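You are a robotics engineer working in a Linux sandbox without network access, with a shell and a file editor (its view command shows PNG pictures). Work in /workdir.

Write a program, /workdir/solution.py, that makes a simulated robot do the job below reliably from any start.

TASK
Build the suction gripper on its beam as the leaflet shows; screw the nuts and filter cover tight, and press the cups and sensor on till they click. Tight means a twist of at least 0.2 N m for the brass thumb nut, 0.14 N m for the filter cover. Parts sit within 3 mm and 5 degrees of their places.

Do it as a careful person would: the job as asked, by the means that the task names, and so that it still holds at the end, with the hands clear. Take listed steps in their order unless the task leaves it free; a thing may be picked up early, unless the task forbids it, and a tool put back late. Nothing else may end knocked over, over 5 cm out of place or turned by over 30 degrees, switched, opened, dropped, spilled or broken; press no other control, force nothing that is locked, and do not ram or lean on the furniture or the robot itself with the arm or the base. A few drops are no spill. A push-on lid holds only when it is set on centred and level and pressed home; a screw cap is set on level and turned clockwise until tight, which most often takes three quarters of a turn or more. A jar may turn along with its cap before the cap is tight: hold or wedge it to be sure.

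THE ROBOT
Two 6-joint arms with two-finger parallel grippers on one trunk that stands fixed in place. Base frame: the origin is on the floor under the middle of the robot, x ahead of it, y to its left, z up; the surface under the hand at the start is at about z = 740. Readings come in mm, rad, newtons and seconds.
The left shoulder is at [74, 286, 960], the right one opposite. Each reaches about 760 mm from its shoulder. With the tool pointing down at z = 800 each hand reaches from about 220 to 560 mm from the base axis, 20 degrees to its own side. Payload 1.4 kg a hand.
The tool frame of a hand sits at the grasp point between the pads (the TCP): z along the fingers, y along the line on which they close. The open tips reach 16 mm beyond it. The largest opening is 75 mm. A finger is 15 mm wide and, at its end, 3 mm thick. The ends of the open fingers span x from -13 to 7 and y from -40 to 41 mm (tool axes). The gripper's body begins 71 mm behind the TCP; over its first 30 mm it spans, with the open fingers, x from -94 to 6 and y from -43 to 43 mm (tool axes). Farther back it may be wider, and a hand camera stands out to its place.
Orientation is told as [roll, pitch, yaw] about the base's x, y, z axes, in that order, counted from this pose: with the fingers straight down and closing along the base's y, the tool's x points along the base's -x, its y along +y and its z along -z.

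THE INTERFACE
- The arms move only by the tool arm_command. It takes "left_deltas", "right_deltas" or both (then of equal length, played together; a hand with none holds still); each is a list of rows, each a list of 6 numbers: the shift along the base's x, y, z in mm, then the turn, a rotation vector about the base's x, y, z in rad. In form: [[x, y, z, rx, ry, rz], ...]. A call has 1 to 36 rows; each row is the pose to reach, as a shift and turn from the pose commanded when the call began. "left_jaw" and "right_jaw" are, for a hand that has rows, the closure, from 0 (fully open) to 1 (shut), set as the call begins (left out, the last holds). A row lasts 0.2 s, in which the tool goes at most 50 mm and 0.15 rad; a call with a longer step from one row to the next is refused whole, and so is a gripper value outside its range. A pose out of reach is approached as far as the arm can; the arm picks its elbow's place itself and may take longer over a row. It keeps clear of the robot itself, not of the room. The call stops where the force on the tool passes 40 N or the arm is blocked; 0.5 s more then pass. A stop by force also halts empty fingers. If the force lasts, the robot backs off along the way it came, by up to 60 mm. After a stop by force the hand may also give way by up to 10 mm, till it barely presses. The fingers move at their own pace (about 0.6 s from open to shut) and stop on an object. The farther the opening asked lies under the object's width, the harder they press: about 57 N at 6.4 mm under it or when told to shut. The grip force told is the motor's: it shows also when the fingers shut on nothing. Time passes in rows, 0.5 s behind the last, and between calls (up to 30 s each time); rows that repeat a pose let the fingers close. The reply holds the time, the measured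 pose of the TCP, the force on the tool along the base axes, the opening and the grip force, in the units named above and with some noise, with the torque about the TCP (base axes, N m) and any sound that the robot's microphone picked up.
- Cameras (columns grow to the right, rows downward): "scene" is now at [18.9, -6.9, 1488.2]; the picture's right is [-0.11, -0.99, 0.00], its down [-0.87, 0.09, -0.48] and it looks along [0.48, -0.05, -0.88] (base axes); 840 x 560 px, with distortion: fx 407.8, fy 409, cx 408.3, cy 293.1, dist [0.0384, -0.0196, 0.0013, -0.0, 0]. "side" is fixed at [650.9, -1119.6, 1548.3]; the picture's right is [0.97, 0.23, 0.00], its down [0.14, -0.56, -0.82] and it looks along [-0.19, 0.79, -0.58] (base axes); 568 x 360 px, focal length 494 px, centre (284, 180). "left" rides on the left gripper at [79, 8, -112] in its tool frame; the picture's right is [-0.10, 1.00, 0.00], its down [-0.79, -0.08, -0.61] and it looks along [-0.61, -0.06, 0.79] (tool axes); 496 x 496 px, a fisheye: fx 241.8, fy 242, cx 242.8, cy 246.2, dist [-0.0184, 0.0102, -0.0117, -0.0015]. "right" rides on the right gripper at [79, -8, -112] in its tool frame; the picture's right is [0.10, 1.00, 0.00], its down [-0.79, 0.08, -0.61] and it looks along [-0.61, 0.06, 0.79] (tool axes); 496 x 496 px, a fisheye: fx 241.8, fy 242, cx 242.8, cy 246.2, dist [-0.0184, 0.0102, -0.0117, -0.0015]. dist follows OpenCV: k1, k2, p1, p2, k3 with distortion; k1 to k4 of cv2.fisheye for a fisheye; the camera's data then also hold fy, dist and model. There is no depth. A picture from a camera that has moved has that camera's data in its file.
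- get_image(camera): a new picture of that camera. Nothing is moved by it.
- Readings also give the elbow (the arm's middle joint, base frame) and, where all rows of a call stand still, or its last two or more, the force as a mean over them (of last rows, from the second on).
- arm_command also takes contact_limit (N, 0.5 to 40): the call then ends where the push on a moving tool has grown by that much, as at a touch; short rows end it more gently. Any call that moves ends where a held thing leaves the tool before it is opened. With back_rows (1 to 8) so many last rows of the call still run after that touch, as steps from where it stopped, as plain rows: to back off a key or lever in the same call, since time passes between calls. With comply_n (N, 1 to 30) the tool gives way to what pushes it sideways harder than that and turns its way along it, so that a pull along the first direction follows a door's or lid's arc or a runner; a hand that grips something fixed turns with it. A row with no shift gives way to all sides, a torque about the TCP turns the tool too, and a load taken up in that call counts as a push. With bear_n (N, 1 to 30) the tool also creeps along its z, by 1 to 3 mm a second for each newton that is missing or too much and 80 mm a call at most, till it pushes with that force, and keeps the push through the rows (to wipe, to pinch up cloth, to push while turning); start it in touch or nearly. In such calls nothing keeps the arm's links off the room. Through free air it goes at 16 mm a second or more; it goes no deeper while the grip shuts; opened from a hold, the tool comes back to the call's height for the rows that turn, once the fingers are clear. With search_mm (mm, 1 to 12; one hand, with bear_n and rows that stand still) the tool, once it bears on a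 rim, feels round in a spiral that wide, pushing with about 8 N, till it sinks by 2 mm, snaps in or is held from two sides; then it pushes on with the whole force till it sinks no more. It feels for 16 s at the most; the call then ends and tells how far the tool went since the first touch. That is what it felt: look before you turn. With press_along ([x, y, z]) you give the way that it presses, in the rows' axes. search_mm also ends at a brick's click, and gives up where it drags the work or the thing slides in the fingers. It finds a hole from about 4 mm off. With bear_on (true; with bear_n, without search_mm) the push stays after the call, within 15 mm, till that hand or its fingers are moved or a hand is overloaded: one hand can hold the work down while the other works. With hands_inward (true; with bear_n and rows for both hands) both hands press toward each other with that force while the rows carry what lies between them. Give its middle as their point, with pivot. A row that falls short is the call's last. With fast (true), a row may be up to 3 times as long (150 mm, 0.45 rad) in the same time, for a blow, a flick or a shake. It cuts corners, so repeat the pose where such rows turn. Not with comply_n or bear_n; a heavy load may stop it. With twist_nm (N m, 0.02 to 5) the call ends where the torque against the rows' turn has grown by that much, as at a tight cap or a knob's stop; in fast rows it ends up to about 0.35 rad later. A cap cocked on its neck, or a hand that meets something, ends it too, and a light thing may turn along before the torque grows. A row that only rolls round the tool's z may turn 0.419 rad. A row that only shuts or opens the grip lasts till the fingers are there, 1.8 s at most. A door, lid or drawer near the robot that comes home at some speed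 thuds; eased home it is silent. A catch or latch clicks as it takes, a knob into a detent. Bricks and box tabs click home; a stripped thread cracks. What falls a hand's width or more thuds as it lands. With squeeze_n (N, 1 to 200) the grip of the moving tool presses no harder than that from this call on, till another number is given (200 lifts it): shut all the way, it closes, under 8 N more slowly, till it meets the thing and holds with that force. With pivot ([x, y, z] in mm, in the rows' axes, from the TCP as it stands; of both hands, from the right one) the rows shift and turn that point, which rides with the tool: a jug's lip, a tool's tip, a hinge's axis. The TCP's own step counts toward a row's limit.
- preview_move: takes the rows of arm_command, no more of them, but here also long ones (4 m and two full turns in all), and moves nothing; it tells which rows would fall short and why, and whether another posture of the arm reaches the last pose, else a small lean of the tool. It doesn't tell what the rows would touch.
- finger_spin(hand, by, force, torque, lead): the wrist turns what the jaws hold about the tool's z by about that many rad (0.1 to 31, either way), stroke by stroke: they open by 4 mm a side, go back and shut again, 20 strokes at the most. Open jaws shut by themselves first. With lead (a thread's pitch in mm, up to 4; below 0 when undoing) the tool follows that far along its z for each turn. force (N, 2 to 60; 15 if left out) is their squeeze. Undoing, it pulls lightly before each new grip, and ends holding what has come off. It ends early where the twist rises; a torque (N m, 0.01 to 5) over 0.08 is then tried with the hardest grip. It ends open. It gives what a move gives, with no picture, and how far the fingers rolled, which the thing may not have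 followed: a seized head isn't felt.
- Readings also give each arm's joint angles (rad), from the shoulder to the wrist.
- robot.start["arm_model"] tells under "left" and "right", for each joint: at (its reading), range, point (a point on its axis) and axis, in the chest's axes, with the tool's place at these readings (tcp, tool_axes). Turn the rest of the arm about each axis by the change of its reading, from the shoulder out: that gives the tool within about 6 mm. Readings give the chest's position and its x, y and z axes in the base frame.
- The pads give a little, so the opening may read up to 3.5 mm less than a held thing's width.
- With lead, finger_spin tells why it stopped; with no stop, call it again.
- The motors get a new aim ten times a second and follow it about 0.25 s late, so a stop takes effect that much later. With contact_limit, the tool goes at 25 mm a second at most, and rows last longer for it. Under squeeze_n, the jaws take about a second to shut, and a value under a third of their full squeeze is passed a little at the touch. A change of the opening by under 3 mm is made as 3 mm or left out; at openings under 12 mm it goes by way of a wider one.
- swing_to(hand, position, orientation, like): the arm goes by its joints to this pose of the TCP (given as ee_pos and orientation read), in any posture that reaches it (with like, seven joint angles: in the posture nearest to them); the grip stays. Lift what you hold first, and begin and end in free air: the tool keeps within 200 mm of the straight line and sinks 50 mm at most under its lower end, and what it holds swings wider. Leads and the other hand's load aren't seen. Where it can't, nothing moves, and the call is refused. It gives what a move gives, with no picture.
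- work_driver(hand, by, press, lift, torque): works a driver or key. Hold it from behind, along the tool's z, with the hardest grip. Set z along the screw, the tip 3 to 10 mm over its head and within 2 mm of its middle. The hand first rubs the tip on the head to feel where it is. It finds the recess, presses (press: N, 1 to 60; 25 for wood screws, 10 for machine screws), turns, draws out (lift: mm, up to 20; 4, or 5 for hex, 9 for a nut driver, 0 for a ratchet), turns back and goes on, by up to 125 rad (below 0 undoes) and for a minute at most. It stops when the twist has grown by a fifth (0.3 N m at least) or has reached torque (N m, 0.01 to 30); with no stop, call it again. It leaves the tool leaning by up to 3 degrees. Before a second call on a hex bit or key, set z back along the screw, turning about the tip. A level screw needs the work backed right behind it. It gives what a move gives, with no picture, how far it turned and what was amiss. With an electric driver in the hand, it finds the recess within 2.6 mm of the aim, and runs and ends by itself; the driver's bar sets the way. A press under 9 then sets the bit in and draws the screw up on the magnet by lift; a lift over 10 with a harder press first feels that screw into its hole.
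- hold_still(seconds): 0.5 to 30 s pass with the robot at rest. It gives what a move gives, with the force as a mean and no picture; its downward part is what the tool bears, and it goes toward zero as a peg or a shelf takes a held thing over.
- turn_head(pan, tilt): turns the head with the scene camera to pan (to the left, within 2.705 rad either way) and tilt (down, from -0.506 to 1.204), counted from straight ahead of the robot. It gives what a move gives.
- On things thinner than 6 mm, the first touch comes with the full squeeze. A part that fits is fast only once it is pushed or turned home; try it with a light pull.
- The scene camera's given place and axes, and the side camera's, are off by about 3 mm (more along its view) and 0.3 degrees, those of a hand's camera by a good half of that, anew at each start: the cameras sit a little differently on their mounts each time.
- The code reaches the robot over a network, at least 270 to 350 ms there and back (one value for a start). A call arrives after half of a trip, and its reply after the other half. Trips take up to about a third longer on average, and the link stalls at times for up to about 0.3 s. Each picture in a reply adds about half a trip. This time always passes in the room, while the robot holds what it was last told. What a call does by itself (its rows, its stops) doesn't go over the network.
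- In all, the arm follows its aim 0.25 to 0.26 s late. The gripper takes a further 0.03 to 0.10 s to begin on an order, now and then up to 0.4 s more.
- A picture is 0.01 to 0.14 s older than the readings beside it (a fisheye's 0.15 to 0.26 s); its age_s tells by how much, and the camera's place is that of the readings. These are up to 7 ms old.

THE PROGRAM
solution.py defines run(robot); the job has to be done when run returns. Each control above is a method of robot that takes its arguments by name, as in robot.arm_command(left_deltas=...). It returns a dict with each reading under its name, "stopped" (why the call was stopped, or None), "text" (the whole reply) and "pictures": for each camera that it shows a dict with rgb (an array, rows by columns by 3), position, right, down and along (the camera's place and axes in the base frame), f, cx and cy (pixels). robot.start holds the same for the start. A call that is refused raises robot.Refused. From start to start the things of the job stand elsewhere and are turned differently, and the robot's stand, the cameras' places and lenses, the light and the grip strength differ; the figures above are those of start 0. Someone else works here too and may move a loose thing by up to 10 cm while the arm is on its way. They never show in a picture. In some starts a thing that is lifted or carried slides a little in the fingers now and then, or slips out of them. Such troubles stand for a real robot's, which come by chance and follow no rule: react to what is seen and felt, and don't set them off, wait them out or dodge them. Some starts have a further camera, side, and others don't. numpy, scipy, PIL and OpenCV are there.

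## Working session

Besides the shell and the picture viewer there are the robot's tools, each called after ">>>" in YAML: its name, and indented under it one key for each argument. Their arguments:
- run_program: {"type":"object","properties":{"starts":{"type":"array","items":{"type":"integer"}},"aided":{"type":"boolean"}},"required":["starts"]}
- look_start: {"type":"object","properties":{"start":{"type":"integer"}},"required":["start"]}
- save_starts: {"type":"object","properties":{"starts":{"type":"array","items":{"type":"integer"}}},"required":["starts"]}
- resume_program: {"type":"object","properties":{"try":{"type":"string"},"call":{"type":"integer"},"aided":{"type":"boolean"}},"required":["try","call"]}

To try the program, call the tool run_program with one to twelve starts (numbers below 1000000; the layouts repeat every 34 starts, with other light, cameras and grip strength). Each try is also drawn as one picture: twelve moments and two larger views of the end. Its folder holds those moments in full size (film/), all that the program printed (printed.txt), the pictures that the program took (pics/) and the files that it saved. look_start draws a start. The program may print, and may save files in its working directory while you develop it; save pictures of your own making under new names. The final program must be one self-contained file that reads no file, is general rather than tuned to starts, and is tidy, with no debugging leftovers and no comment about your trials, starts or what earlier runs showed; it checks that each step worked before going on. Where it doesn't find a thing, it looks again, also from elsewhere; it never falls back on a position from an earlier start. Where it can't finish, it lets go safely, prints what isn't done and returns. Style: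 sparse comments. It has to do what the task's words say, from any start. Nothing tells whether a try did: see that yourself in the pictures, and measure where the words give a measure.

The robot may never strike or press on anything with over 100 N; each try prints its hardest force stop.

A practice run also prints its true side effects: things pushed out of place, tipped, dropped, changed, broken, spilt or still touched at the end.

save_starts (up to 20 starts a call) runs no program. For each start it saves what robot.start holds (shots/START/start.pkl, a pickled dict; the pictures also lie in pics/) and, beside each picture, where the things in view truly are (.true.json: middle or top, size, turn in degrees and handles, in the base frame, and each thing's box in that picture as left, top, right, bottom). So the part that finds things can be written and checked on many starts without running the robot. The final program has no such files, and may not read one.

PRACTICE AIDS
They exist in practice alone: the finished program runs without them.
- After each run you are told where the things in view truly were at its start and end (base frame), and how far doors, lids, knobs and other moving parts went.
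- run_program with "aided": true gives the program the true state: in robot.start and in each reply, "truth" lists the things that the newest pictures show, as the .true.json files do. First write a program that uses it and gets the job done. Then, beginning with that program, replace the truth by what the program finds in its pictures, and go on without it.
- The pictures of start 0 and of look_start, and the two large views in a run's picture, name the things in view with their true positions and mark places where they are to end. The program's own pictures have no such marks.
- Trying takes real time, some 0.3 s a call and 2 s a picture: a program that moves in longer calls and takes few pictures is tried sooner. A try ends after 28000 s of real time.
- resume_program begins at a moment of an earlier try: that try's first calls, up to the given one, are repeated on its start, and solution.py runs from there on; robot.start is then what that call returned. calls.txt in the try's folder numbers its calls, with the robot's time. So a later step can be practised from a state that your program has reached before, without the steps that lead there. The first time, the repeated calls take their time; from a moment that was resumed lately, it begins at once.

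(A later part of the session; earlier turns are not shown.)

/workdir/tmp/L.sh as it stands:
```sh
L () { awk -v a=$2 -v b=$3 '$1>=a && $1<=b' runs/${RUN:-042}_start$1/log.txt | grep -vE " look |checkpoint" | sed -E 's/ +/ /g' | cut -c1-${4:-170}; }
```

```bash
cd /workdir; cat src/30_arm.py
```

```text
# ---------------------------------------------------------------- an arm

FLEX = np.array([0, 1.2, -2.0, 10.0, 0, 0]) * 1e-3          # rad per N m, between reading and link
BACKLASH = np.array([3.3, 1.7, 0.3, 1.4, 3.3, 2.5]) * 1e-3
INWARD = rad(70)                                            # the trunk stops the first joint soon after
STIFFNESS = np.array([80.0, 80.0, 80.0, 10.0, 10.0, 10.0])  # N m per rad
# What is learnt of an arm: joint offsets, their local drift, its base's shift against the beam, its camera's turn.
ERROR_SPREAD = np.r_[rad([1.7, 1.0, 1.0, 2.8, 1.6, 3.6]), np.array([1.5, 2, 2, 3, 2.5, 2.5]) * 1e-3, 9, 7, 1.5, [0.003] * 3]
LEAD_SPREAD = np.array([2.1, 2.8, 3.5, 5.6, 5.0, 4.2]) * 1e-3
PULSE_GAIN = np.array([0.6, 0.7, 0.6, 0.45, 0.45, 0.5])
PULSE_NOISE = np.array([1.5, 3.0, 4.0, 2.0, 1.5, 2.0]) * 1e-3
PRESSES = ((19, 0.1), (23, 0.1), (25, 0.25), (28, 0), (28, 0.35), (32, 0.15))    # N, and the share that goes outward
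PARK = np.array([270.0, 330, 980])                          # of the left hand

# Outline of the open right gripper as its camera sees it: segments in tool axes.
GRIPPER_OUTLINE = np.array([
    [11.4, 56.2, -57.3, 10.1, 42.6, -20.8], [9.7, 41.3, -15.8, 7.9, 38.7, 8.7], [-4.4, 36.5, 13.6, -43.9, 36.3, -43.2],
    [4.7, 37.4, 14.7, -1.1, 37.5, 15.3], [-21.2, 51.8, -69.5, 15.2, 52.4, -69.0], [9.7, -44.0, -20.6, 12.0, -55.9, -55.2],
    [7.6, -39.5, 8.6, 9.3, -42.7, -15.9], [-35.1, -36.9, -32.9, -1.3, -35.8, 9.4], [11.9, -56.1, -58.0, 12.9, -55.4, -73.3],
    [2.2, 18.7, -72.2, 1.2, -0.8, -71.8], [9.3, -6.3, -66.0, 9.3, -24.2, -66.0], [-4.6, -2.0, -67.4, -4.6, -1.7, -60.4],
]).reshape(-1, 2, 3)

# A finger from its inner face outward: (z, x from, x to, thickness).
FINGER = np.array([(16, -3, 7, 2), (8, -8, 8, 3), (-20, -28, 10, 6.5), (-48, -47, 11.5, 15), (-58, -75, 12, 19),
                   (-72, -94, 13, 19)], float)


def gripper_hulls(opening):
    """Convex pieces of the gripper, in tool axes."""
    hulls = [corners((13, -94), (-46, 46), (-65, -100)), corners((-10, -75), (-32, 32), (-100, -200))]
    for s in (-1, 1):
        rings = [corners((x0, x1), s * (opening / 2 + np.array([0, thick])), [z]) for z, x0, x1, thick in FINGER]
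        hulls += [np.vstack(pair) for pair in zip(rings, rings[1:])]
    return hulls


def nominal_mount(side):
    along = unit([-0.6117, 0.0594 * side, 0.7888])
    right = np.array([0.0976 * side, 0.9952, 0])
    right = unit(right - along * (along @ right))
    return pose(np.c_[right, np.cross(along, right), along], [78.5, -7.8 * side, -112.3])


def blend(A, B, t, turn=None):
    """Pose between A and B; a tool that closes level keeps doing so."""
    turn = wrap(yaw_of(B) - yaw_of(A)) if turn is None else turn
    rest = logm((rz(turn) @ A[:3, :3]).T @ B[:3, :3])
    return pose(rz(turn * t) @ A[:3, :3] @ expm(rest * t), A[:3, 3] * (1 - t) + B[:3, 3] * t)


class Arm:
    """Moves one arm by its true pose, working against the friction of each joint."""

    def __init__(self, robot, name):
        self.robot, self.name = robot, name
        self.errors, self.doubt = np.zeros(18), np.diag(ERROR_SPREAD**2)
        self.play, self.seat = np.zeros(6), nominal_mount(SIDE[name])
        self.band_trim, self.sag_trim, self.pulse_trim = np.zeros(6), np.zeros(6), np.zeros((2, 6))
        self.travel, self.snaps, self.slip, self.barred, self.failures = np.zeros(6), 0, None, [], []
        self.q = self.joints(robot.start)
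        self.take(robot.start)
        self.lead_doubt = np.diag(np.r_[np.zeros(6), LEAD_SPREAD, LEAD_SPREAD]**2)
        self.reset_aim(0.5)

    def reset_aim(self, spread, strain=0.0):
        """Takes the measured pose for the commanded one, with so many mm of doubt."""
        self.aim = forward(self.name, self.q + strain)
        self.lead_doubt[:6], self.lead_doubt[:, :6] = 0, 0
        self.lead_doubt[:6, :6] = np.diag(spread * np.repeat([1, 0.004], 3))**2

    def joints(self, reply):
        return np.delete(reply[self.name + "_joint angles"], 2)

    def take(self, reply):
        q = self.joints(reply)
        self.play = np.clip(self.play + (q - self.q) / BACKLASH, -1, 1)
        self.travel += abs(q - self.q)
        self.q, self.reply = q, reply
        self.snaps += any(sound in str(reply.get("heard")) for sound in ("snap", "click"))
        self.opening = reply[self.name + "_opening"]
        self.force = np.array(reply.get(self.name + "_mean force", reply[self.name + "_contact_force"]))
        self.load = jacobian(self.name, q).T @ np.r_[1e-3 * self.force, reply[self.name + "_torque"]]

    @property
    def offset(self):
        return self.errors[:6] + self.errors[6:12]

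    @property
    def base(self):
        return self.errors[12:15]

    @property
    def mount(self):
        return self.seat @ pose(expm(self.errors[15:]))

    @property
    def link_angles(self):
        return self.q + self.offset + FLEX * gravity(self.name, self.q) - BACKLASH * self.play

    @property
    def tool(self):
        return shifted(forward(self.name, self.link_angles), self.base)

    def jacobian(self, point):
        return jacobian(self.name, self.link_angles, point - self.base)

    def reading_for(self, T):
        q = inverse(self.name, shifted(T, -self.base))
        return q - self.offset - FLEX * gravity(self.name, q)

    def slack(self, T):
        """How far the nearest joint is from its limit at these poses, or the hand from the parked one."""
        q = inverse(self.name, shifted(T, -self.base))
        limits = np.minimum(q - self.offset - Q_MIN, Q_MAX - q + self.offset).min(-1)
        limits = np.minimum(limits, norm(T[..., :2, 3] - PARK[:2] * [1, SIDE[self.name]], axis=-1) / 200 - 0.8)
        for barred in self.barred:
            limits = np.minimum(limits, norm(q - self.offset - barred, axis=-1))
        return np.minimum(limits, np.minimum(q[..., 2] - Q_MIN[2], 2.5 * (INWARD - q[..., 0])))

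    def friction(self, q):
        """Half width of each joint's dead band, and the command offset at its middle."""
        load = gravity(self.name, q)
        band = np.array([6.5, 10, 5, 22, 18, 14]) + np.array([0, 2.3, 2.7, 8, 8, 8]) * abs(load)
        return band * 1e-3, self.sag_trim - np.array([0, 0.5, 0.8, 4, 4, 4]) * load * 1e-3

    def send(self, commands, opening=None, resumes=2, **options):
        """Plays joint commands, one a row. A stop for a slip in the fingers is noted, and the move goes on."""
        poses = []
        for q in commands:
            T, before = forward(self.name, np.clip(q, Q_MIN + 0.005, Q_MAX - 0.005)), poses[-1] if poses else self.aim
            step = gap(before, T)
            n = int(max(norm(step[:3]) / 49, norm(step[3:]) / 0.145) / (3 if options.get("fast") else 1)) + 1
            poses += [twist(step * (k + 1) / n, before[:3, 3]) @ before for k in range(n)]
        if opening is not None:
            options[self.name + "_jaw"] = float(np.clip(1 - opening / 75, 0, 1))
        for i in range(0, len(poses), 36):
            rows = [gap(self.aim, T).tolist() for T in poses[i:i + 36]]
            reply = self.robot.arm_command(**{self.name + "_deltas": rows}, **options)
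            self.take(reply)
            if reply["stopped"]:
                self.reset_aim(4.0)
                if "left the tool" in reply["stopped"] and resumes:
                    self.slip = self.tool[:3, 3]
                    nearest = norm(np.array(commands) - self.q, axis=1).argmin()
                    return self.send(commands[nearest:], None, resumes - 1, **options)
                break
            if any("out of reach" in key for key in reply):
                self.barred = self.barred[-3:] + [self.q]
                self.reset_aim(6.0, -self.load / STIFFNESS)
                raise Trouble(f"the {self.name} arm fell short")
            self.aim = poses[i:i + 36][-1]
        return reply

    def rest_command(self):
        return self.q + self.friction(self.q)[1]

    def commands_for(self, poses):
        """Commands that lead each joint by its friction, the readings they should give and the ways they end in."""
        commands, way, last = [], np.zeros(6), self.q - BACKLASH * self.play
        for T in poses:
            q = self.reading_for(T)
            way = np.clip(way + (q - last) / 0.002, -1, 1)
            band, sag = self.friction(q)
            commands.append(q + sag + way * (band + self.band_trim + BACKLASH))
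            last = q
        return commands, last + way * BACKLASH, way

    def route(self, targets, speed):
        """Poses a row apart through the targets, easing in and out."""
        poses = [self.tool] + list(targets)
        steps = [gap(a, b) for a, b in zip(poses, poses[1:])]
        knots = np.cumsum([0] + [max(norm(s[:3]), 330 * norm(s[3:]), 1e-3) for s in steps])
        n = int(knots[-1] / (0.2 * speed) * 1.3) + 2
        t = np.arange(1, n + 1) / n
        places = np.interp((t - 0.3 * np.sin(2 * np.pi * t) / (2 * np.pi)) * knots[-1], knots, np.arange(len(knots)))
        spans = np.minimum(places.astype(int), len(steps) - 1)
        return [blend(poses[k], poses[k + 1], u - k) for k, u in zip(spans, places)]

    def glide(self, *targets, speed=200, opening=None, free=True, again=True):
        before = self.q
        commands, goal, way = self.commands_for(self.route(targets, speed))
        stretched = goal[2] < 0.62     # a nearly straight elbow follows late
        reply = self.send(commands + commands[-1:] * (2 + 3 * stretched) + [goal + self.friction(goal)[1]] * (1 + stretched), opening)
        if reply["stopped"] or (free and self.force[2] > 9):
            raise Trouble(f"the {self.name} hand met something")
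        if free and not self.learn(goal, way * (abs(goal - before) > 0.02) * (abs(way) > 0.9)) and again:
            self.glide(targets[-1], speed=60, again=False)

    def learn(self, goal, way):
        """Kalman update of the commanded pose and the friction from where the joints came to rest. False if far off."""
        turn = np.eye(6)
        turn[3:, 3:] = R = self.aim[:3, :3]
        H = np.c_[np.linalg.solve(jacobian(self.name, self.q), turn), -np.diag(way), -np.eye(6)]
        P = self.lead_doubt + np.diag(np.r_[np.zeros(6), LEAD_SPREAD, LEAD_SPREAD] * 0.15)**2
        miss, noise = self.q - goal, np.where(way == 0, 0.1, 0.7 * LEAD_SPREAD)
        near = (abs(miss) < self.friction(goal)[0] + 0.025 + 0.015 * np.eye(6)[5] + 0.1 * max(0.9 - goal[2], 0)).all()
        if not near:
            note('  aim lost', 1e3 * miss, way, self.force)
            P[:6, :6] += np.diag(np.repeat([20, 0.08], 3))**2
            noise = np.minimum(noise, self.friction(goal)[0])
        S = H @ P @ H.T + np.diag(noise)**2
        limit = 3 * np.sqrt(np.diag(S))
        K = P @ H.T @ np.linalg.inv(S)
        x, self.lead_doubt = K @ np.clip(miss, -limit, limit), P - K @ H @ P
        self.aim = pose(R @ expm(x[3:6]), self.aim[:3, 3] + x[:3])
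        self.band_trim, self.sag_trim = self.band_trim + x[6:12], self.sag_trim + x[12:]
        return near

    def nudge(self, step):
        """Moves joints by a few mrad with one short pulse of the command."""
        way, before = np.sign(step), self.q
        step = step + BACKLASH * (way - self.play) * abs(way)
        band, sag = self.friction(before)
        kick = way * (1.55 * band + np.where(way > 0, *self.pulse_trim)) + step / PULSE_GAIN
        rest = before + sag
        self.send([rest, rest + kick, rest], fast=True)
        learn = 0.6 * np.clip((step - self.q + before) * way, -0.006, 0.006) / PULSE_GAIN
        self.pulse_trim = np.clip(self.pulse_trim + learn * np.array([way > 0, way < 0]), -0.02, 0.03)
        self.sag_trim = self.sag_trim - 0.8 * np.clip(self.q - before, -0.006, 0.006) * (way == 0)

    def settle(self, target, tolerance=(1.0, 1.0, 1.0, 0.02), point=(0, 0, 0), tries=6, slant=(0, 0)):
        """Brings a point of the tool within the tolerance (ahead, aside, up, turn) of its target, on a slant through it."""
        weight = np.diag(1 / np.r_[tolerance[:3], [tolerance[3]] * 3])
        weight[:2, 2] = -np.divide(slant, tolerance[:2])
        weight[:3, :3] = weight[:3, :3] @ rz(-yaw_of(target))
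        here = pose(None, point)
        for attempt in range(tries + 1):
            error = weight @ gap(self.tool @ here, target @ here)
            if abs(error).max() < 1 or attempt == tries:
                return abs(error).max()
            J = weight @ self.jacobian(apply(self.tool, point))
            plans = []
            for use in map(np.array, itertools.product((0, 1), repeat=6)):
                step = np.linalg.solve((J * use).T @ (J * use) + np.eye(6) * 0.03**-2, (J * use).T @ error)
                noise = (PULSE_NOISE + 0.15 * abs(step)) * use
                plans.append((norm(error - J @ step)**2 + 0.4 * norm(J * noise)**2, step * use))
            cost, step = min(plans, key=lambda plan: plan[0])
            if cost > norm(error)**2 - 0.3:
                return abs(error).max()
            if abs(step).max() > 0.025:
                self.glide(target, speed=60)
            else:
                self.nudge(step)

    def grip(self, opening, rows=3, **options):
        self.send([self.rest_command()] * rows, opening, **options)

    def relax(self):
        self.grip(None, 2)

    def bearing_down(self, commands, point, force, aside=0.0):
        """The commands with a push added at a point that rides with the tool: downward, and a share of it aside."""
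        local, push = apply(inv(self.tool), point), 1e-3 * force * (aside - UP)
        return [q + push @ jacobian(self.name, q, apply(forward(self.name, q), local))[:3] / STIFFNESS for q in commands]

    def dip_commands(self, point, depth):
        """Commands that lower a point by the shoulder alone, which keeps it from straying sideways."""
        band, sag = self.friction(self.q)
        way, drop = np.sign(depth), depth / -self.jacobian(point)[2, 1]
        lead = way * (band[1] + self.band_trim[1]) + BACKLASH[1] * (way - self.play[1])
        return [self.q + sag + np.eye(6)[1] * (lead + drop * k / 3) for k in (1, 2, 3, 3)]

    def slant(self, point):
        """How far a point goes ahead and aside for each mm that the shoulder lifts it."""
        way = self.jacobian(point)[:3, 1] @ rz(yaw_of(self.tool))
        return way[:2] / way[2]

    def twirl(self, target, point, depth, force, angles, draw):
        """Sets a point down and draws it back, turning to and fro about it under a light push, so that a hole finds its pin."""
        path = np.concatenate([np.linspace(a, b, int(abs(b - a) / 0.1) + 2)[1:] for a, b in zip((0, *angles), angles)])
        back = np.linspace(0, -draw, len(path))[:, None] * rz(yaw_of(target))[:, 0]
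        commands = self.commands_for([shifted(turned(target, a, point), shift) for a, shift in zip(path, back)])[0]
        commands = self.bearing_down(commands, point, force)
        self.send(self.dip_commands(point, depth) + commands + commands[-1:], fast=True)

    def push(self, targets, point, force):
        commands = self.commands_for(self.route(targets, 30))[0]
        commands = [self.bearing_down([q], point, force * (k + 1) / len(commands))[0] for k, q in enumerate(commands)]
        self.send(commands + commands[-1:] * 2)

    def snap_down(self, point, outward):
        """Presses down at a point ever harder, following it as it yields outward. Returns whether a snap was heard."""
        rest, before, local = self.rest_command(), self.snaps, apply(inv(self.tool), point)
        ahead = rz(yaw_of(self.tool))[:, 0]
        for force, share in PRESSES:
            # Each press rises and falls within one call, since a call must not end far from its aim.
            levels = force * np.array([0.25, 0.5, 0.75, 1, 1, 1, 1, 1, 0.65, 0.3, 0.1, 0.1])
            reply = self.send([self.bearing_down([rest], point, f, 0.05 * ahead + share * outward)[0] for f in levels], resumes=0)
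            if reply["stopped"]:
                self.send([rest] * 3, resumes=0)
            note('  force', force, share, (apply(self.tool, local) - point) @ rz(yaw_of(self.tool)), self.force @ rz(yaw_of(self.tool)))
            if self.snaps > before or "its limit" in str(reply["stopped"]) or norm(apply(self.tool, local) - point) > 11:
                break
        self.unsettle(0.08)
        return self.snaps > before

    def stroke(self, start, centre, angle, opening, wait, force=0.0, **options):
        """Sets the fingers, waits so many rows for them and turns about the vertical through the centre."""
        n = int(abs(angle) / (0.17 if angle < 0 else 0.24)) + 2
        t = np.arange(1, n + 1) / n
        t = t - 0.2 * np.sin(2 * np.pi * t) / (2 * np.pi)
        commands, goal, _ = self.commands_for([turned(start, angle * u, centre) for u in t])
        commands = self.bearing_down(commands, centre, force)
        rows = [self.rest_command()] * wait + commands + commands[-1:] + [goal + self.friction(goal)[1]]
        return self.send(rows, opening, fast=True, **options)

    def twist_about(self, point):
        """The torque on the tool about the vertical through a point, N m."""
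        return self.reply[self.name + "_torque"][2] + 1e-3 * np.cross(self.tool[:3, 3] - point, self.force)[2]

    def picture(self):
        keep = np.ones(18)
        keep[6:12] = np.exp(-self.travel.sum() / 1.5 - 0.15 * np.minimum(self.travel / 0.005, 1))
        self.errors, self.travel = self.errors * keep, np.zeros(6)
        self.doubt = self.doubt * np.outer(keep, keep) + np.diag(ERROR_SPREAD**2 * (1 - keep**2))
        view = View(self.robot.get_image(camera=self.name)["pictures"][self.name], self.tool @ self.mount)
        for hull in gripper_hulls(self.opening):
            view.hide(apply(self.tool, hull))
        return view

    def sensitivity(self, view):
        """How the arm's errors move things in its picture, and the spread of that twist about the camera."""
        G = np.zeros((6, 18))
        G[:, :6] = G[:, 6:12] = -self.jacobian(view.eye)
        G[:3, 12:15], G[3:, 15:] = -np.eye(3), -view.C[:3, :3]
        return G, G @ self.doubt @ G.T + np.diag([0.3] * 3 + [0.0007] * 3)**2

    def doubt_at(self, view, point):
        """Covariance of where a point appears in a view, from the arm's errors."""
        A = np.c_[np.eye(3), np.cross(np.eye(3), point - view.eye).T]
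        return A @ self.sensitivity(view)[1] @ A.T

    def unsettle(self, share):
        self.doubt = self.doubt + np.diag(share * ERROR_SPREAD)**2

    def correct(self, view, G, S, fit):
        self.errors = self.errors + self.doubt @ G.T @ np.linalg.solve(S, fit.x)
        view.C = self.tool @ self.mount

    def calibrate(self, view, marks, others):
        """Kalman update of the arm's errors from the beam and what is fixed on it. Returns the fit's score."""
        G, S = self.sensitivity(view)
        fit, unsure = view.fit(marks, others, S, (6, 4, 3, 2, 2), view.eye, room=True), np.diag(S)[3:].max() > 0.012**2
        if unsure or (fit.score < 0.62 and fit.count > 150):
            more = np.diag(0.35 * ERROR_SPREAD)**2
            wide = S + G @ more @ G.T + unsure * np.diag([6] * 3 + [0.015] * 3)**2
            best = search_beam(view, marks, others, wide, fit, 20 if unsure else 5 * (fit.score < 0.45))
            note('  search', fit.score, int(fit.count), best.score, int(best.count), deg(best.x - fit.x))
            if best.score > max(fit.score + 0.07 * (not unsure), 0.58):
                self.doubt = self.doubt + more
                self.correct(view, G, wide, best)
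                G, S = self.sensitivity(view)
                fit = view.fit(marks, others, S, (4, 3, 2, 2), view.eye, room=True)
        if fit.score < (0.65 if unsure else 0.45) or fit.count < (150 if unsure else 80):
            return 0.0
        self.correct(view, G, S, fit)
        W, PG = np.linalg.inv(S), self.doubt @ G.T
        self.doubt = self.doubt - PG @ (W - W @ np.linalg.solve(fit.info + W, W)) @ PG.T
        self.doubt = (self.doubt + self.doubt.T) / 2
        return fit.score

    def seat_camera(self, view):
        """Finds how the camera sits on its mount from the outline of the open fingers."""
        side, t = SIDE[self.name], np.linspace(0, 1, 10)[:, None]
        ends = GRIPPER_OUTLINE * [1, side, 1]
        P = (ends[:, :1] * (1 - t) + ends[:, 1:] * t).reshape(-1, 3)
        G = np.repeat(unit(ends[:, 1] - ends[:, 0]), 10, 0) * side
        sigma, x = np.array([2.0] * 3 + [0.003] * 3), np.zeros(6)

        def seat(x):
            return nominal_mount(side) @ pose(expm(x[3:]), x[:3])

        for reach in (10, 7, 4, 3, 2, 2):
            uv, n = view.lens.across(inv(seat(x)), P, G)
            offset, quality = match(view.image, uv, n, np.full((len(P), 3), 1 / 240), reach)
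            J = np.stack([((view.lens.project(apply(inv(seat(x + e)), P)) - uv) * n).sum(1) / e.sum()
                          for e in np.diag(sigma * 1e-3)], 1)
            dx = np.zeros(6)
            for _ in range(4):
                w = quality / (1 + ((offset - J @ dx) / max(0.3 * reach, 0.5))**2)**2
                dx = np.linalg.solve((J.T * w) @ J + np.diag(sigma**-2), (J.T * w) @ offset - x / sigma**2)
            x = x + dx
        return np.mean((quality > 0) & (abs(offset - J @ dx) < 0.7)), seat(x)


def search_beam(view, marks, others, spread, fit, tries):
    """Looks for a better fit of the beam: slid along its length, and from scattered starts."""
    def fitted(start, reaches):
        return view.fit(marks, others, spread, reaches, view.eye, start, room=True)

    def slid(fit):
        for _ in range(2):
            shift = view.displaced(fit.D).slide(marks, others, 36) if fit.score > 0.3 else 0 * UP
            if abs(shift[1]) > 1.5 or (norm(shift) > 4 and fit.score < 0.7):
                fit = max(fit, fitted(fit.x + [*shift, 0, 0, 0], (5, 4, 3, 2, 2)), key=worth)
        return fit

    def worth(fit):
        return fit.score * np.sqrt(fit.count)

    best = slid(fit)
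    for start in view.scatter(marks, others, spread, view.eye, tries) if tries and best.score < 0.8 else ():
        best = max(best, slid(fitted(start, (6, 5, 4, 3, 2, 2))), key=worth)
        if best.score > 0.8:
            break
    return best


def find_beam(view):
    """Searches a picture from a fixed camera for the beam. Returns the score and the body."""
    P, G, gauges, weight = view.outline([Body(BEAM, pose(None, (540, 0, TABLE)))], [])
    keep = np.random.default_rng(0).random(len(P)) < weight * 500 / max(weight.sum(), 1)
    P, G, gauges = P[keep] - (540, 0, TABLE), G[keep], gauges[keep]
    if len(P) < 50:
        return 0.0, None
    image, ys, guesses = cv2.GaussianBlur(view.image, (0, 0), 1.0), np.arange(-120, 121, 6), []
    for yaw, x in itertools.product(rad([-4, -2, 0, 2, 4]), range(380, 720, 3)):
        n = view.lens.across(inv(view.C) @ pose(rz(yaw), (x, 0, TABLE)), P, G)[1]
        uv = view.project(P @ rz(yaw).T + np.c_[0 * ys + x, ys, 0 * ys + TABLE][:, None])
        merit = np.clip(((sample(image, uv + 2 * n) - sample(image, uv - 2 * n)) * gauges).sum(2), -0.3, 0.7).mean(1)
        guesses.append((merit.max(), x, ys[merit.argmax()], yaw))
    found = []
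    for _, x, y, yaw in sorted(guesses)[-4:]:
        beam = Body(BEAM, pose(rz(yaw), (x, y, TABLE)))
        fit = view.fit([beam], [], [10, 10, 3, 0.004, 0.004, 0.02], (4, 3, 2, 2, 2))
        T = fit.D @ beam.T
        found.append((fit.score, Body(BEAM, pose(rz(yaw_of(T)), (T[0, 3], T[1, 3], TABLE)))))
    return max(found, key=lambda f: f[0])
```

View /workdir/tmp/a.png

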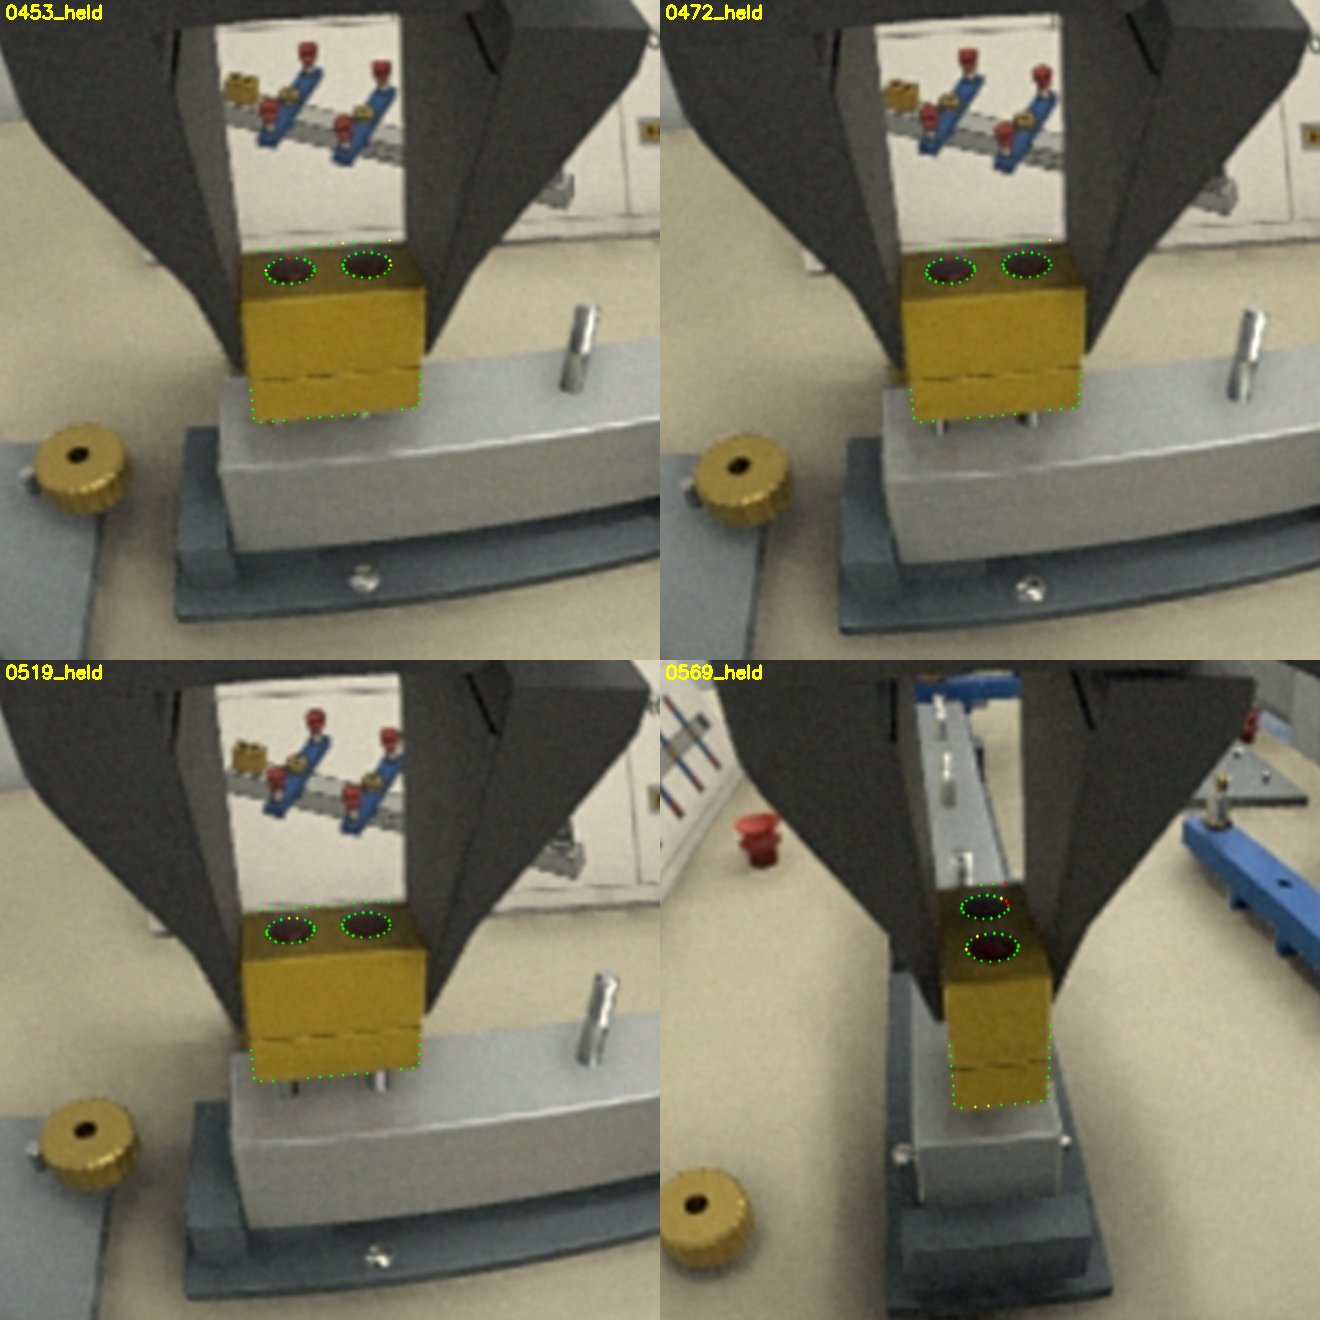

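```bash
cd /workdir; export RUN=046; . tmp/L.sh; L 10 445 640 170 | grep -v "look\|  held" | head -90; grep -n "SENSOR" src/20_models.py | head -20; sed -n 283,292p src/60_job.py
```

```text
 445 957.9 held sensor 0.16 108 [-0.2 0.34 -0.52 0.04 -0.18 -0.05] 33.2 range 0.0 -0.0
 445 957.9 slid? 0.62 110 [ 2.16 -0.14 1.05 0.24 -0.18 -0.03]
 449 963.3 held sensor 0.62 106 [ 0.55 -0.06 -0.5 -0.03 0.61 0.04] 33.2 range 0.0 -0.0
 451 966.7 hover [0.2 0. ] [ 1.8 0.05 12.5 ] [ 0.76 -0.01] []
 452 969.7 read [-2.88 1.51 8.21]
 453 969.7 held sensor 0.64 107 [ 0.22 -0.01 -0.19 -0.02 0.25 0.02] 33.2 range 0.0 -0.0
 453 969.7 twirl sensor [-1.39 1.15 9.11] 0.4 [ 4. -1.21 2.3 ] 33.2 []
 460 979.5 held sensor 0.65 106 [ 0.16 -0.03 -0.15 0.04 0.23 0.01] 33.2 range 0.0 -0.0
 462 982.8 hover [-0.38 -0.25] [ 0.97 -0.16 10.85] [0.14 0.25] []
 463 985.8 read [-1.89 0.08 9.03]
 464 985.8 held sensor 0.64 106 [ 0.08 -0. -0.08 0.02 0.1 0.04] 33.2 range 0.0 -0.0
 464 985.8 twirl sensor [-1.07 -0.25 9.29] 0.24 [ 4.4 -1.31 0.7 ] 33.2 []
 470 994.1 held sensor 0.65 106 [ 0.06 0.01 0.01 0.02 -0.03 -0. ] 33.2 range 0.0 -0.0
 470 994.1 hover [ 2.5 -0.12] [ 3.49 0.01 10.84] [-0.14 -0.2 ] []
 471 997.7 read [0.42 0.49 7.74]
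 472 997.7 held sensor 0.64 106 [ 0.06 -0. -0.06 -0. 0.12 0.02] 33.2 range 0.0 -0.0
 472 997.7 twirl sensor [ 1.97 -0.67 8.89] 0.02 [ 3.5 -1.41 0.2 ] 33.2 []
 475 1001.9 held sensor 0.67 107 [ 0.06 -0. 0.01 -0.01 0.02 0.01] 33.2 range 0.0 -0.0
 476 1003.9 hover [-2.38 0. ] [-0.56 -0.35 11.02] [0.22 0.26] []
 477 1006.9 read [-1.66 0.04 9.33]
 478 1006.9 held sensor 0.67 107 [ 0.04 -0.05 -0.04 0.02 0.02 0.01] 33.2 range 0.0 -0.0
 478 1006.9 twirl sensor [-1.87 -0.28 8.81] 0.19 [ 4. -0.71 2. ] 33.2 []
 484 1015.3 held sensor 0.65 105 [0.03 0.01 0.02 0.01 0.02 0.01] 33.2 range 0.0 -0.0
 485 1017.2 hover [2.12 0.75] [ 4.02 0.98 11.97] [-0.01 -0.25] []
 486 1020.3 read [0.06 0.85 8.16]
 487 1020.3 held sensor 0.64 106 [ 0.04 -0. -0.06 0. 0.04 0. ] 33.2 range 0.0 -0.0
 487 1020.3 twirl sensor [0.57 0.88 8.14] 0.18 [ 3.5 -1.31 0.5 ] 33.2 []
 493 1028.8 held sensor 0.64 106 [ 0.02 0.01 -0. -0.01 -0.1 -0.01] 33.2 range 0.0 -0.0
 493 1028.8 hover [-3.62 0.25] [-1.99 0.5 11.22] [-0.19 0.1 ] []
 494 1032.4 read [-2.91 1.12 8.75]
 495 1032.4 held sensor 0.66 110 [ 0.04 -0.01 0.02 0. 0.03 0.01] 33.2 range 0.0 -0.0
 495 1032.4 twirl sensor [-3.41 0.96 8.4 ] 0.34 [ 2.6 -1.61 0.7 ] 33.2 []
 503 1043.7 held sensor 0.65 106 [ 0.01 -0.03 0. 0.02 -0.09 0. ] 33.2 range 0.0 -0.0
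 508 1051.2 hover [ 0.88 -1.38] [ 2.45 -1.63 10.31] [-0.3 -0.39] []
 509 1054.2 read [-0.3 -1.27 7.64]
 510 1054.2 held sensor 0.63 106 [ 0.03 -0. -0.06 0.02 0.14 -0.01] 33.2 range 0.0 -0.0
 510 1054.2 twirl sensor [ 0.55 -2.21 8.44] 0.09 [ 3.9 -1.91 0.6 ] 33.2 []
 515 1061.6 held sensor 0.64 105 [ 0.03 0. -0.02 0.01 0.04 -0. ] 33.2 range 0.0 -0.0
 517 1064.9 hover [ 5. -0.12] [ 6.49 0.16 11.78] [ 0.16 -0.65] []
 518 1068.0 read [ 3.61 -0.34 8.34]
 519 1068.0 held sensor 0.63 106 [ 0. 0.05 0.03 -0.01 0.01 -0. ] 33.2 range 0.0 -0.0
 519 1068.0 twirl sensor [ 4.18 -0.47 8.82] 0.14 [ 3.6 -0.91 0.6 ] 33.2 []
 524 1074.8 held sensor 0.67 107 [-0. -0.06 -0. 0.03 -0.02 0. ] 33.2 range 0.0 -0.0
 524 1074.8 hover [-0.62 1.5 ] [ 1.41 1.61 11.03] [-0.22 -0.05] []
 525 1078.3 read [-0.9 2.31 7.95]
 526 1078.3 held sensor 0.64 106 [ 0.01 -0.02 -0.04 0.01 0.03 -0.01] 33.2 range 0.0 -0.0
 526 1078.3 twirl sensor [-0.38 2.09 8.13] 0.17 [ 3. -1.61 1.6 ] 33.2 []
 530 1084.1 held sensor 0.66 107 [ 0.02 0.01 -0.06 -0.01 0.08 -0. ] 33.2 range 0.0 -0.0
 532 1087.5 hover [-2.5 -1.25] [-0.53 -1.42 11.3 ] [ 0.35 -0.13] []
 533 1090.5 read [-3.91 -0.8 7.77]
 534 1090.5 held sensor 0.66 110 [ 0.01 -0.01 0.06 0.03 -0.09 0.01] 33.2 range 0.0 -0.0
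 534 1090.5 twirl sensor [-3. -1.95 8.61] 0.31 [ 2.9 -1.11 0.4 ] 33.2 []
 535 1092.8 TROUBLE Trouble('the sensor does not find its pin')
 538 1096.5 held sensor 0.63 103 [ 0.03 -0.04 -0. -0.02 -0.02 0.01] 33.2 range 0.0 -0.0
 538 1096.5 ===== unload 6.2 sensor at [441. 174.] tilt 0 left h((0, 0, 20), 1, 0) o48 pick(0,20) -> [530. 302.5] (45,20)
 540 1101.7 held sensor 0.75 110 [-0.02 0.02 0.08 0.01 -0.01 -0. ] 33.2 range 0.0 -0.0
 544 1108.8 put 739.52 [-1.9 -0.2 1.8]
 548 1114.3 refit sensor 0.75 141 [-0.41 -1.32 -1.02 0. 0. -1.84] [533.07 305.18 755.05]
 548 1114.3 ===== 2.8 sensor at [533. 304.] tilt 0 left h((0, 0, 20), 0, 0) o34 pick(-47,20) -> SEAT [445. 177.] (-90,20)
 550 1120.1 refit sensor 0.83 141 [ 5.17 -4.1 0.23 0. 0. 0.04] [532.66 303.86 754.03]
 552 1122.9 refit sensor 0.64 142 [ 0.64 1.59 -0.03 -0. 0. 0.41] [537.83 299.76 754.26]
 555 1128.3 at grasp [-0.53 0.65 -0.08 -0.18 0.08 0.16]
 556 1130.3 closed 17.2 39.0 []
 559 1135.6 held sensor 0.49 103 [-0.25 -0.65 1.21 0.89 -0.26 -0.07] 17.2 range 0.0 -0.0
 559 1135.6 slid? 0.5 103 [-0.23 -0.07 1.5 1.54 -0.3 -0.16]
 564 1142.4 held sensor 0.47 99 [ 0. 0.11 -0.02 0.2 -0.04 0.04] 17.2 range 0.0 -0.0
 564 1142.4 slid? 0.47 99 [ 0.04 0.4 0.06 0.65 -0.09 0.09]
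 567 1147.3 hover [-2.4 -0.19] [-1.14 -0.17 12.07] [ 0.55 -0.26] []
 568 1150.3 read [-4.14 -3.17 8.07]
 569 1150.3 held sensor 0.47 101 [ 0.04 0.13 0.01 0.24 -0.01 -0.04] 17.2 range 0.0 -0.0
 569 1150.3 slid? 0.48 101 [ 0.07 0.39 0.04 0.77 -0.01 -0.05]
 569 1150.3 twirl sensor [-3.95 -2.77 8.41] 0.45 [ 0.69 -3.7 2.8 ] 17.2 []
 573 1156.0 held sensor 0.47 99 [-0.01 0.09 -0.01 0.13 -0.01 -0.01] 17.2 range 0.0 -0.0
 573 1156.0 slid? 0.47 99 [-0.01 0.32 0.04 0.47 -0.05 -0.04]
 574 1158.2 hover [-2.62 0.25] [-1.07 -0.06 11.45] [0.04 0.57] []
 575 1161.2 read [-3.73 -0.88 8.47]
 576 1161.2 held sensor 0.48 102 [0.06 0.1 0.02 0.07 0.01 0.03] 17.2 range 0.0 -0.0
 576 1161.2 slid? 0.48 101 [0.12 0.33 0.12 0.27 0.08 0.09]
 576 1161.2 twirl sensor [-3.79 -0.31 8.73] 0.5 [ 0.39 -3.7 2.2 ] 17.2 []
 581 1168.3 held sensor 0.5 99 [-0.04 0.06 -0.02 0.09 0.01 -0.03] 17.2 range 0.0 -0.0
 581 1168.3 slid? 0.5 99 [-0.05 0.28 0.07 0.27 -0.02 -0.07]
 581 1168.3 hover [-0.12 -0.12] [ 0.96 -0.21 11.94] [-0.03 0.05] []
 582 1171.9 read [-1.08 -1.54 9.08]
 583 1171.9 held sensor 0.47 99 [ 0.02 0.06 0.02 0.02 -0.02 0.02] 17.2 range 0.0 -0.0
 583 1171.9 slid? 0.47 99 [ 0.05 0.29 0.16 0.04 -0.05 0.07]
 583 1171.9 twirl sensor [-1.13 -1.59 9.05] 0.34 [-0.81 -3.2 3. ] 17.2 []
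 588 1179.1 search 0.56 270 0.56 270 [0. 0. 0. 0. 0. 0.]
 588 1179.1 held sensor 0.51 101 [ 0.03 0.05 0.02 0. -0.01 0.01] 17.2 range 0.0 -0.0
 588 1179.1 slid? 0.51 101 [ 0.07 0.28 0.16 0.03 -0.02 0.03]
 591 1184.0 hover [-5. 0.] [-3.38 -0.01 12.16] [-0.12 -0.37] []
9:SENSOR_Y, SENSOR_PIN = 198.0, 53.5
28:        solids.append(Cone("steel", (0, SENSOR_Y + 10 * s), BEAM_TOP, SENSOR_PIN, 2.5))
116:               Seat("sensor", beam, (0, SENSOR_Y, BEAM_TOP))])
            S = S - S @ (W - W @ np.linalg.solve(fit.info + W, W)) @ S
        flipped = self.turn_over(view, part, fit)
        self.hold, self.hold_doubt, arm.slip = inv(arm.tool) @ part.T, R.T @ S @ R, None
        if flipped:
            raise Moved(f"the {part.kind} is held the other way up")
        if seat is not None and seat.kind == "cup":
            pin, ray = Body(PIN, pose(None, seat.home[:3, 3])), unit(seat.home[:3, 3] - view.eye)
            pin_fit = max((view.fit([pin], [part], [1.0] * 3 + [1e-4] * 3, (4, 3, 3), start=np.r_[side * across, 0, 0, 0])
                           for side in (0, -1.5, 1.5)), key=lambda f: f.score)
            note('  pin', pin_fit.score, int(pin_fit.count), pin_fit.x[:3] @ rz(yaw_of(arm.tool)))
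```

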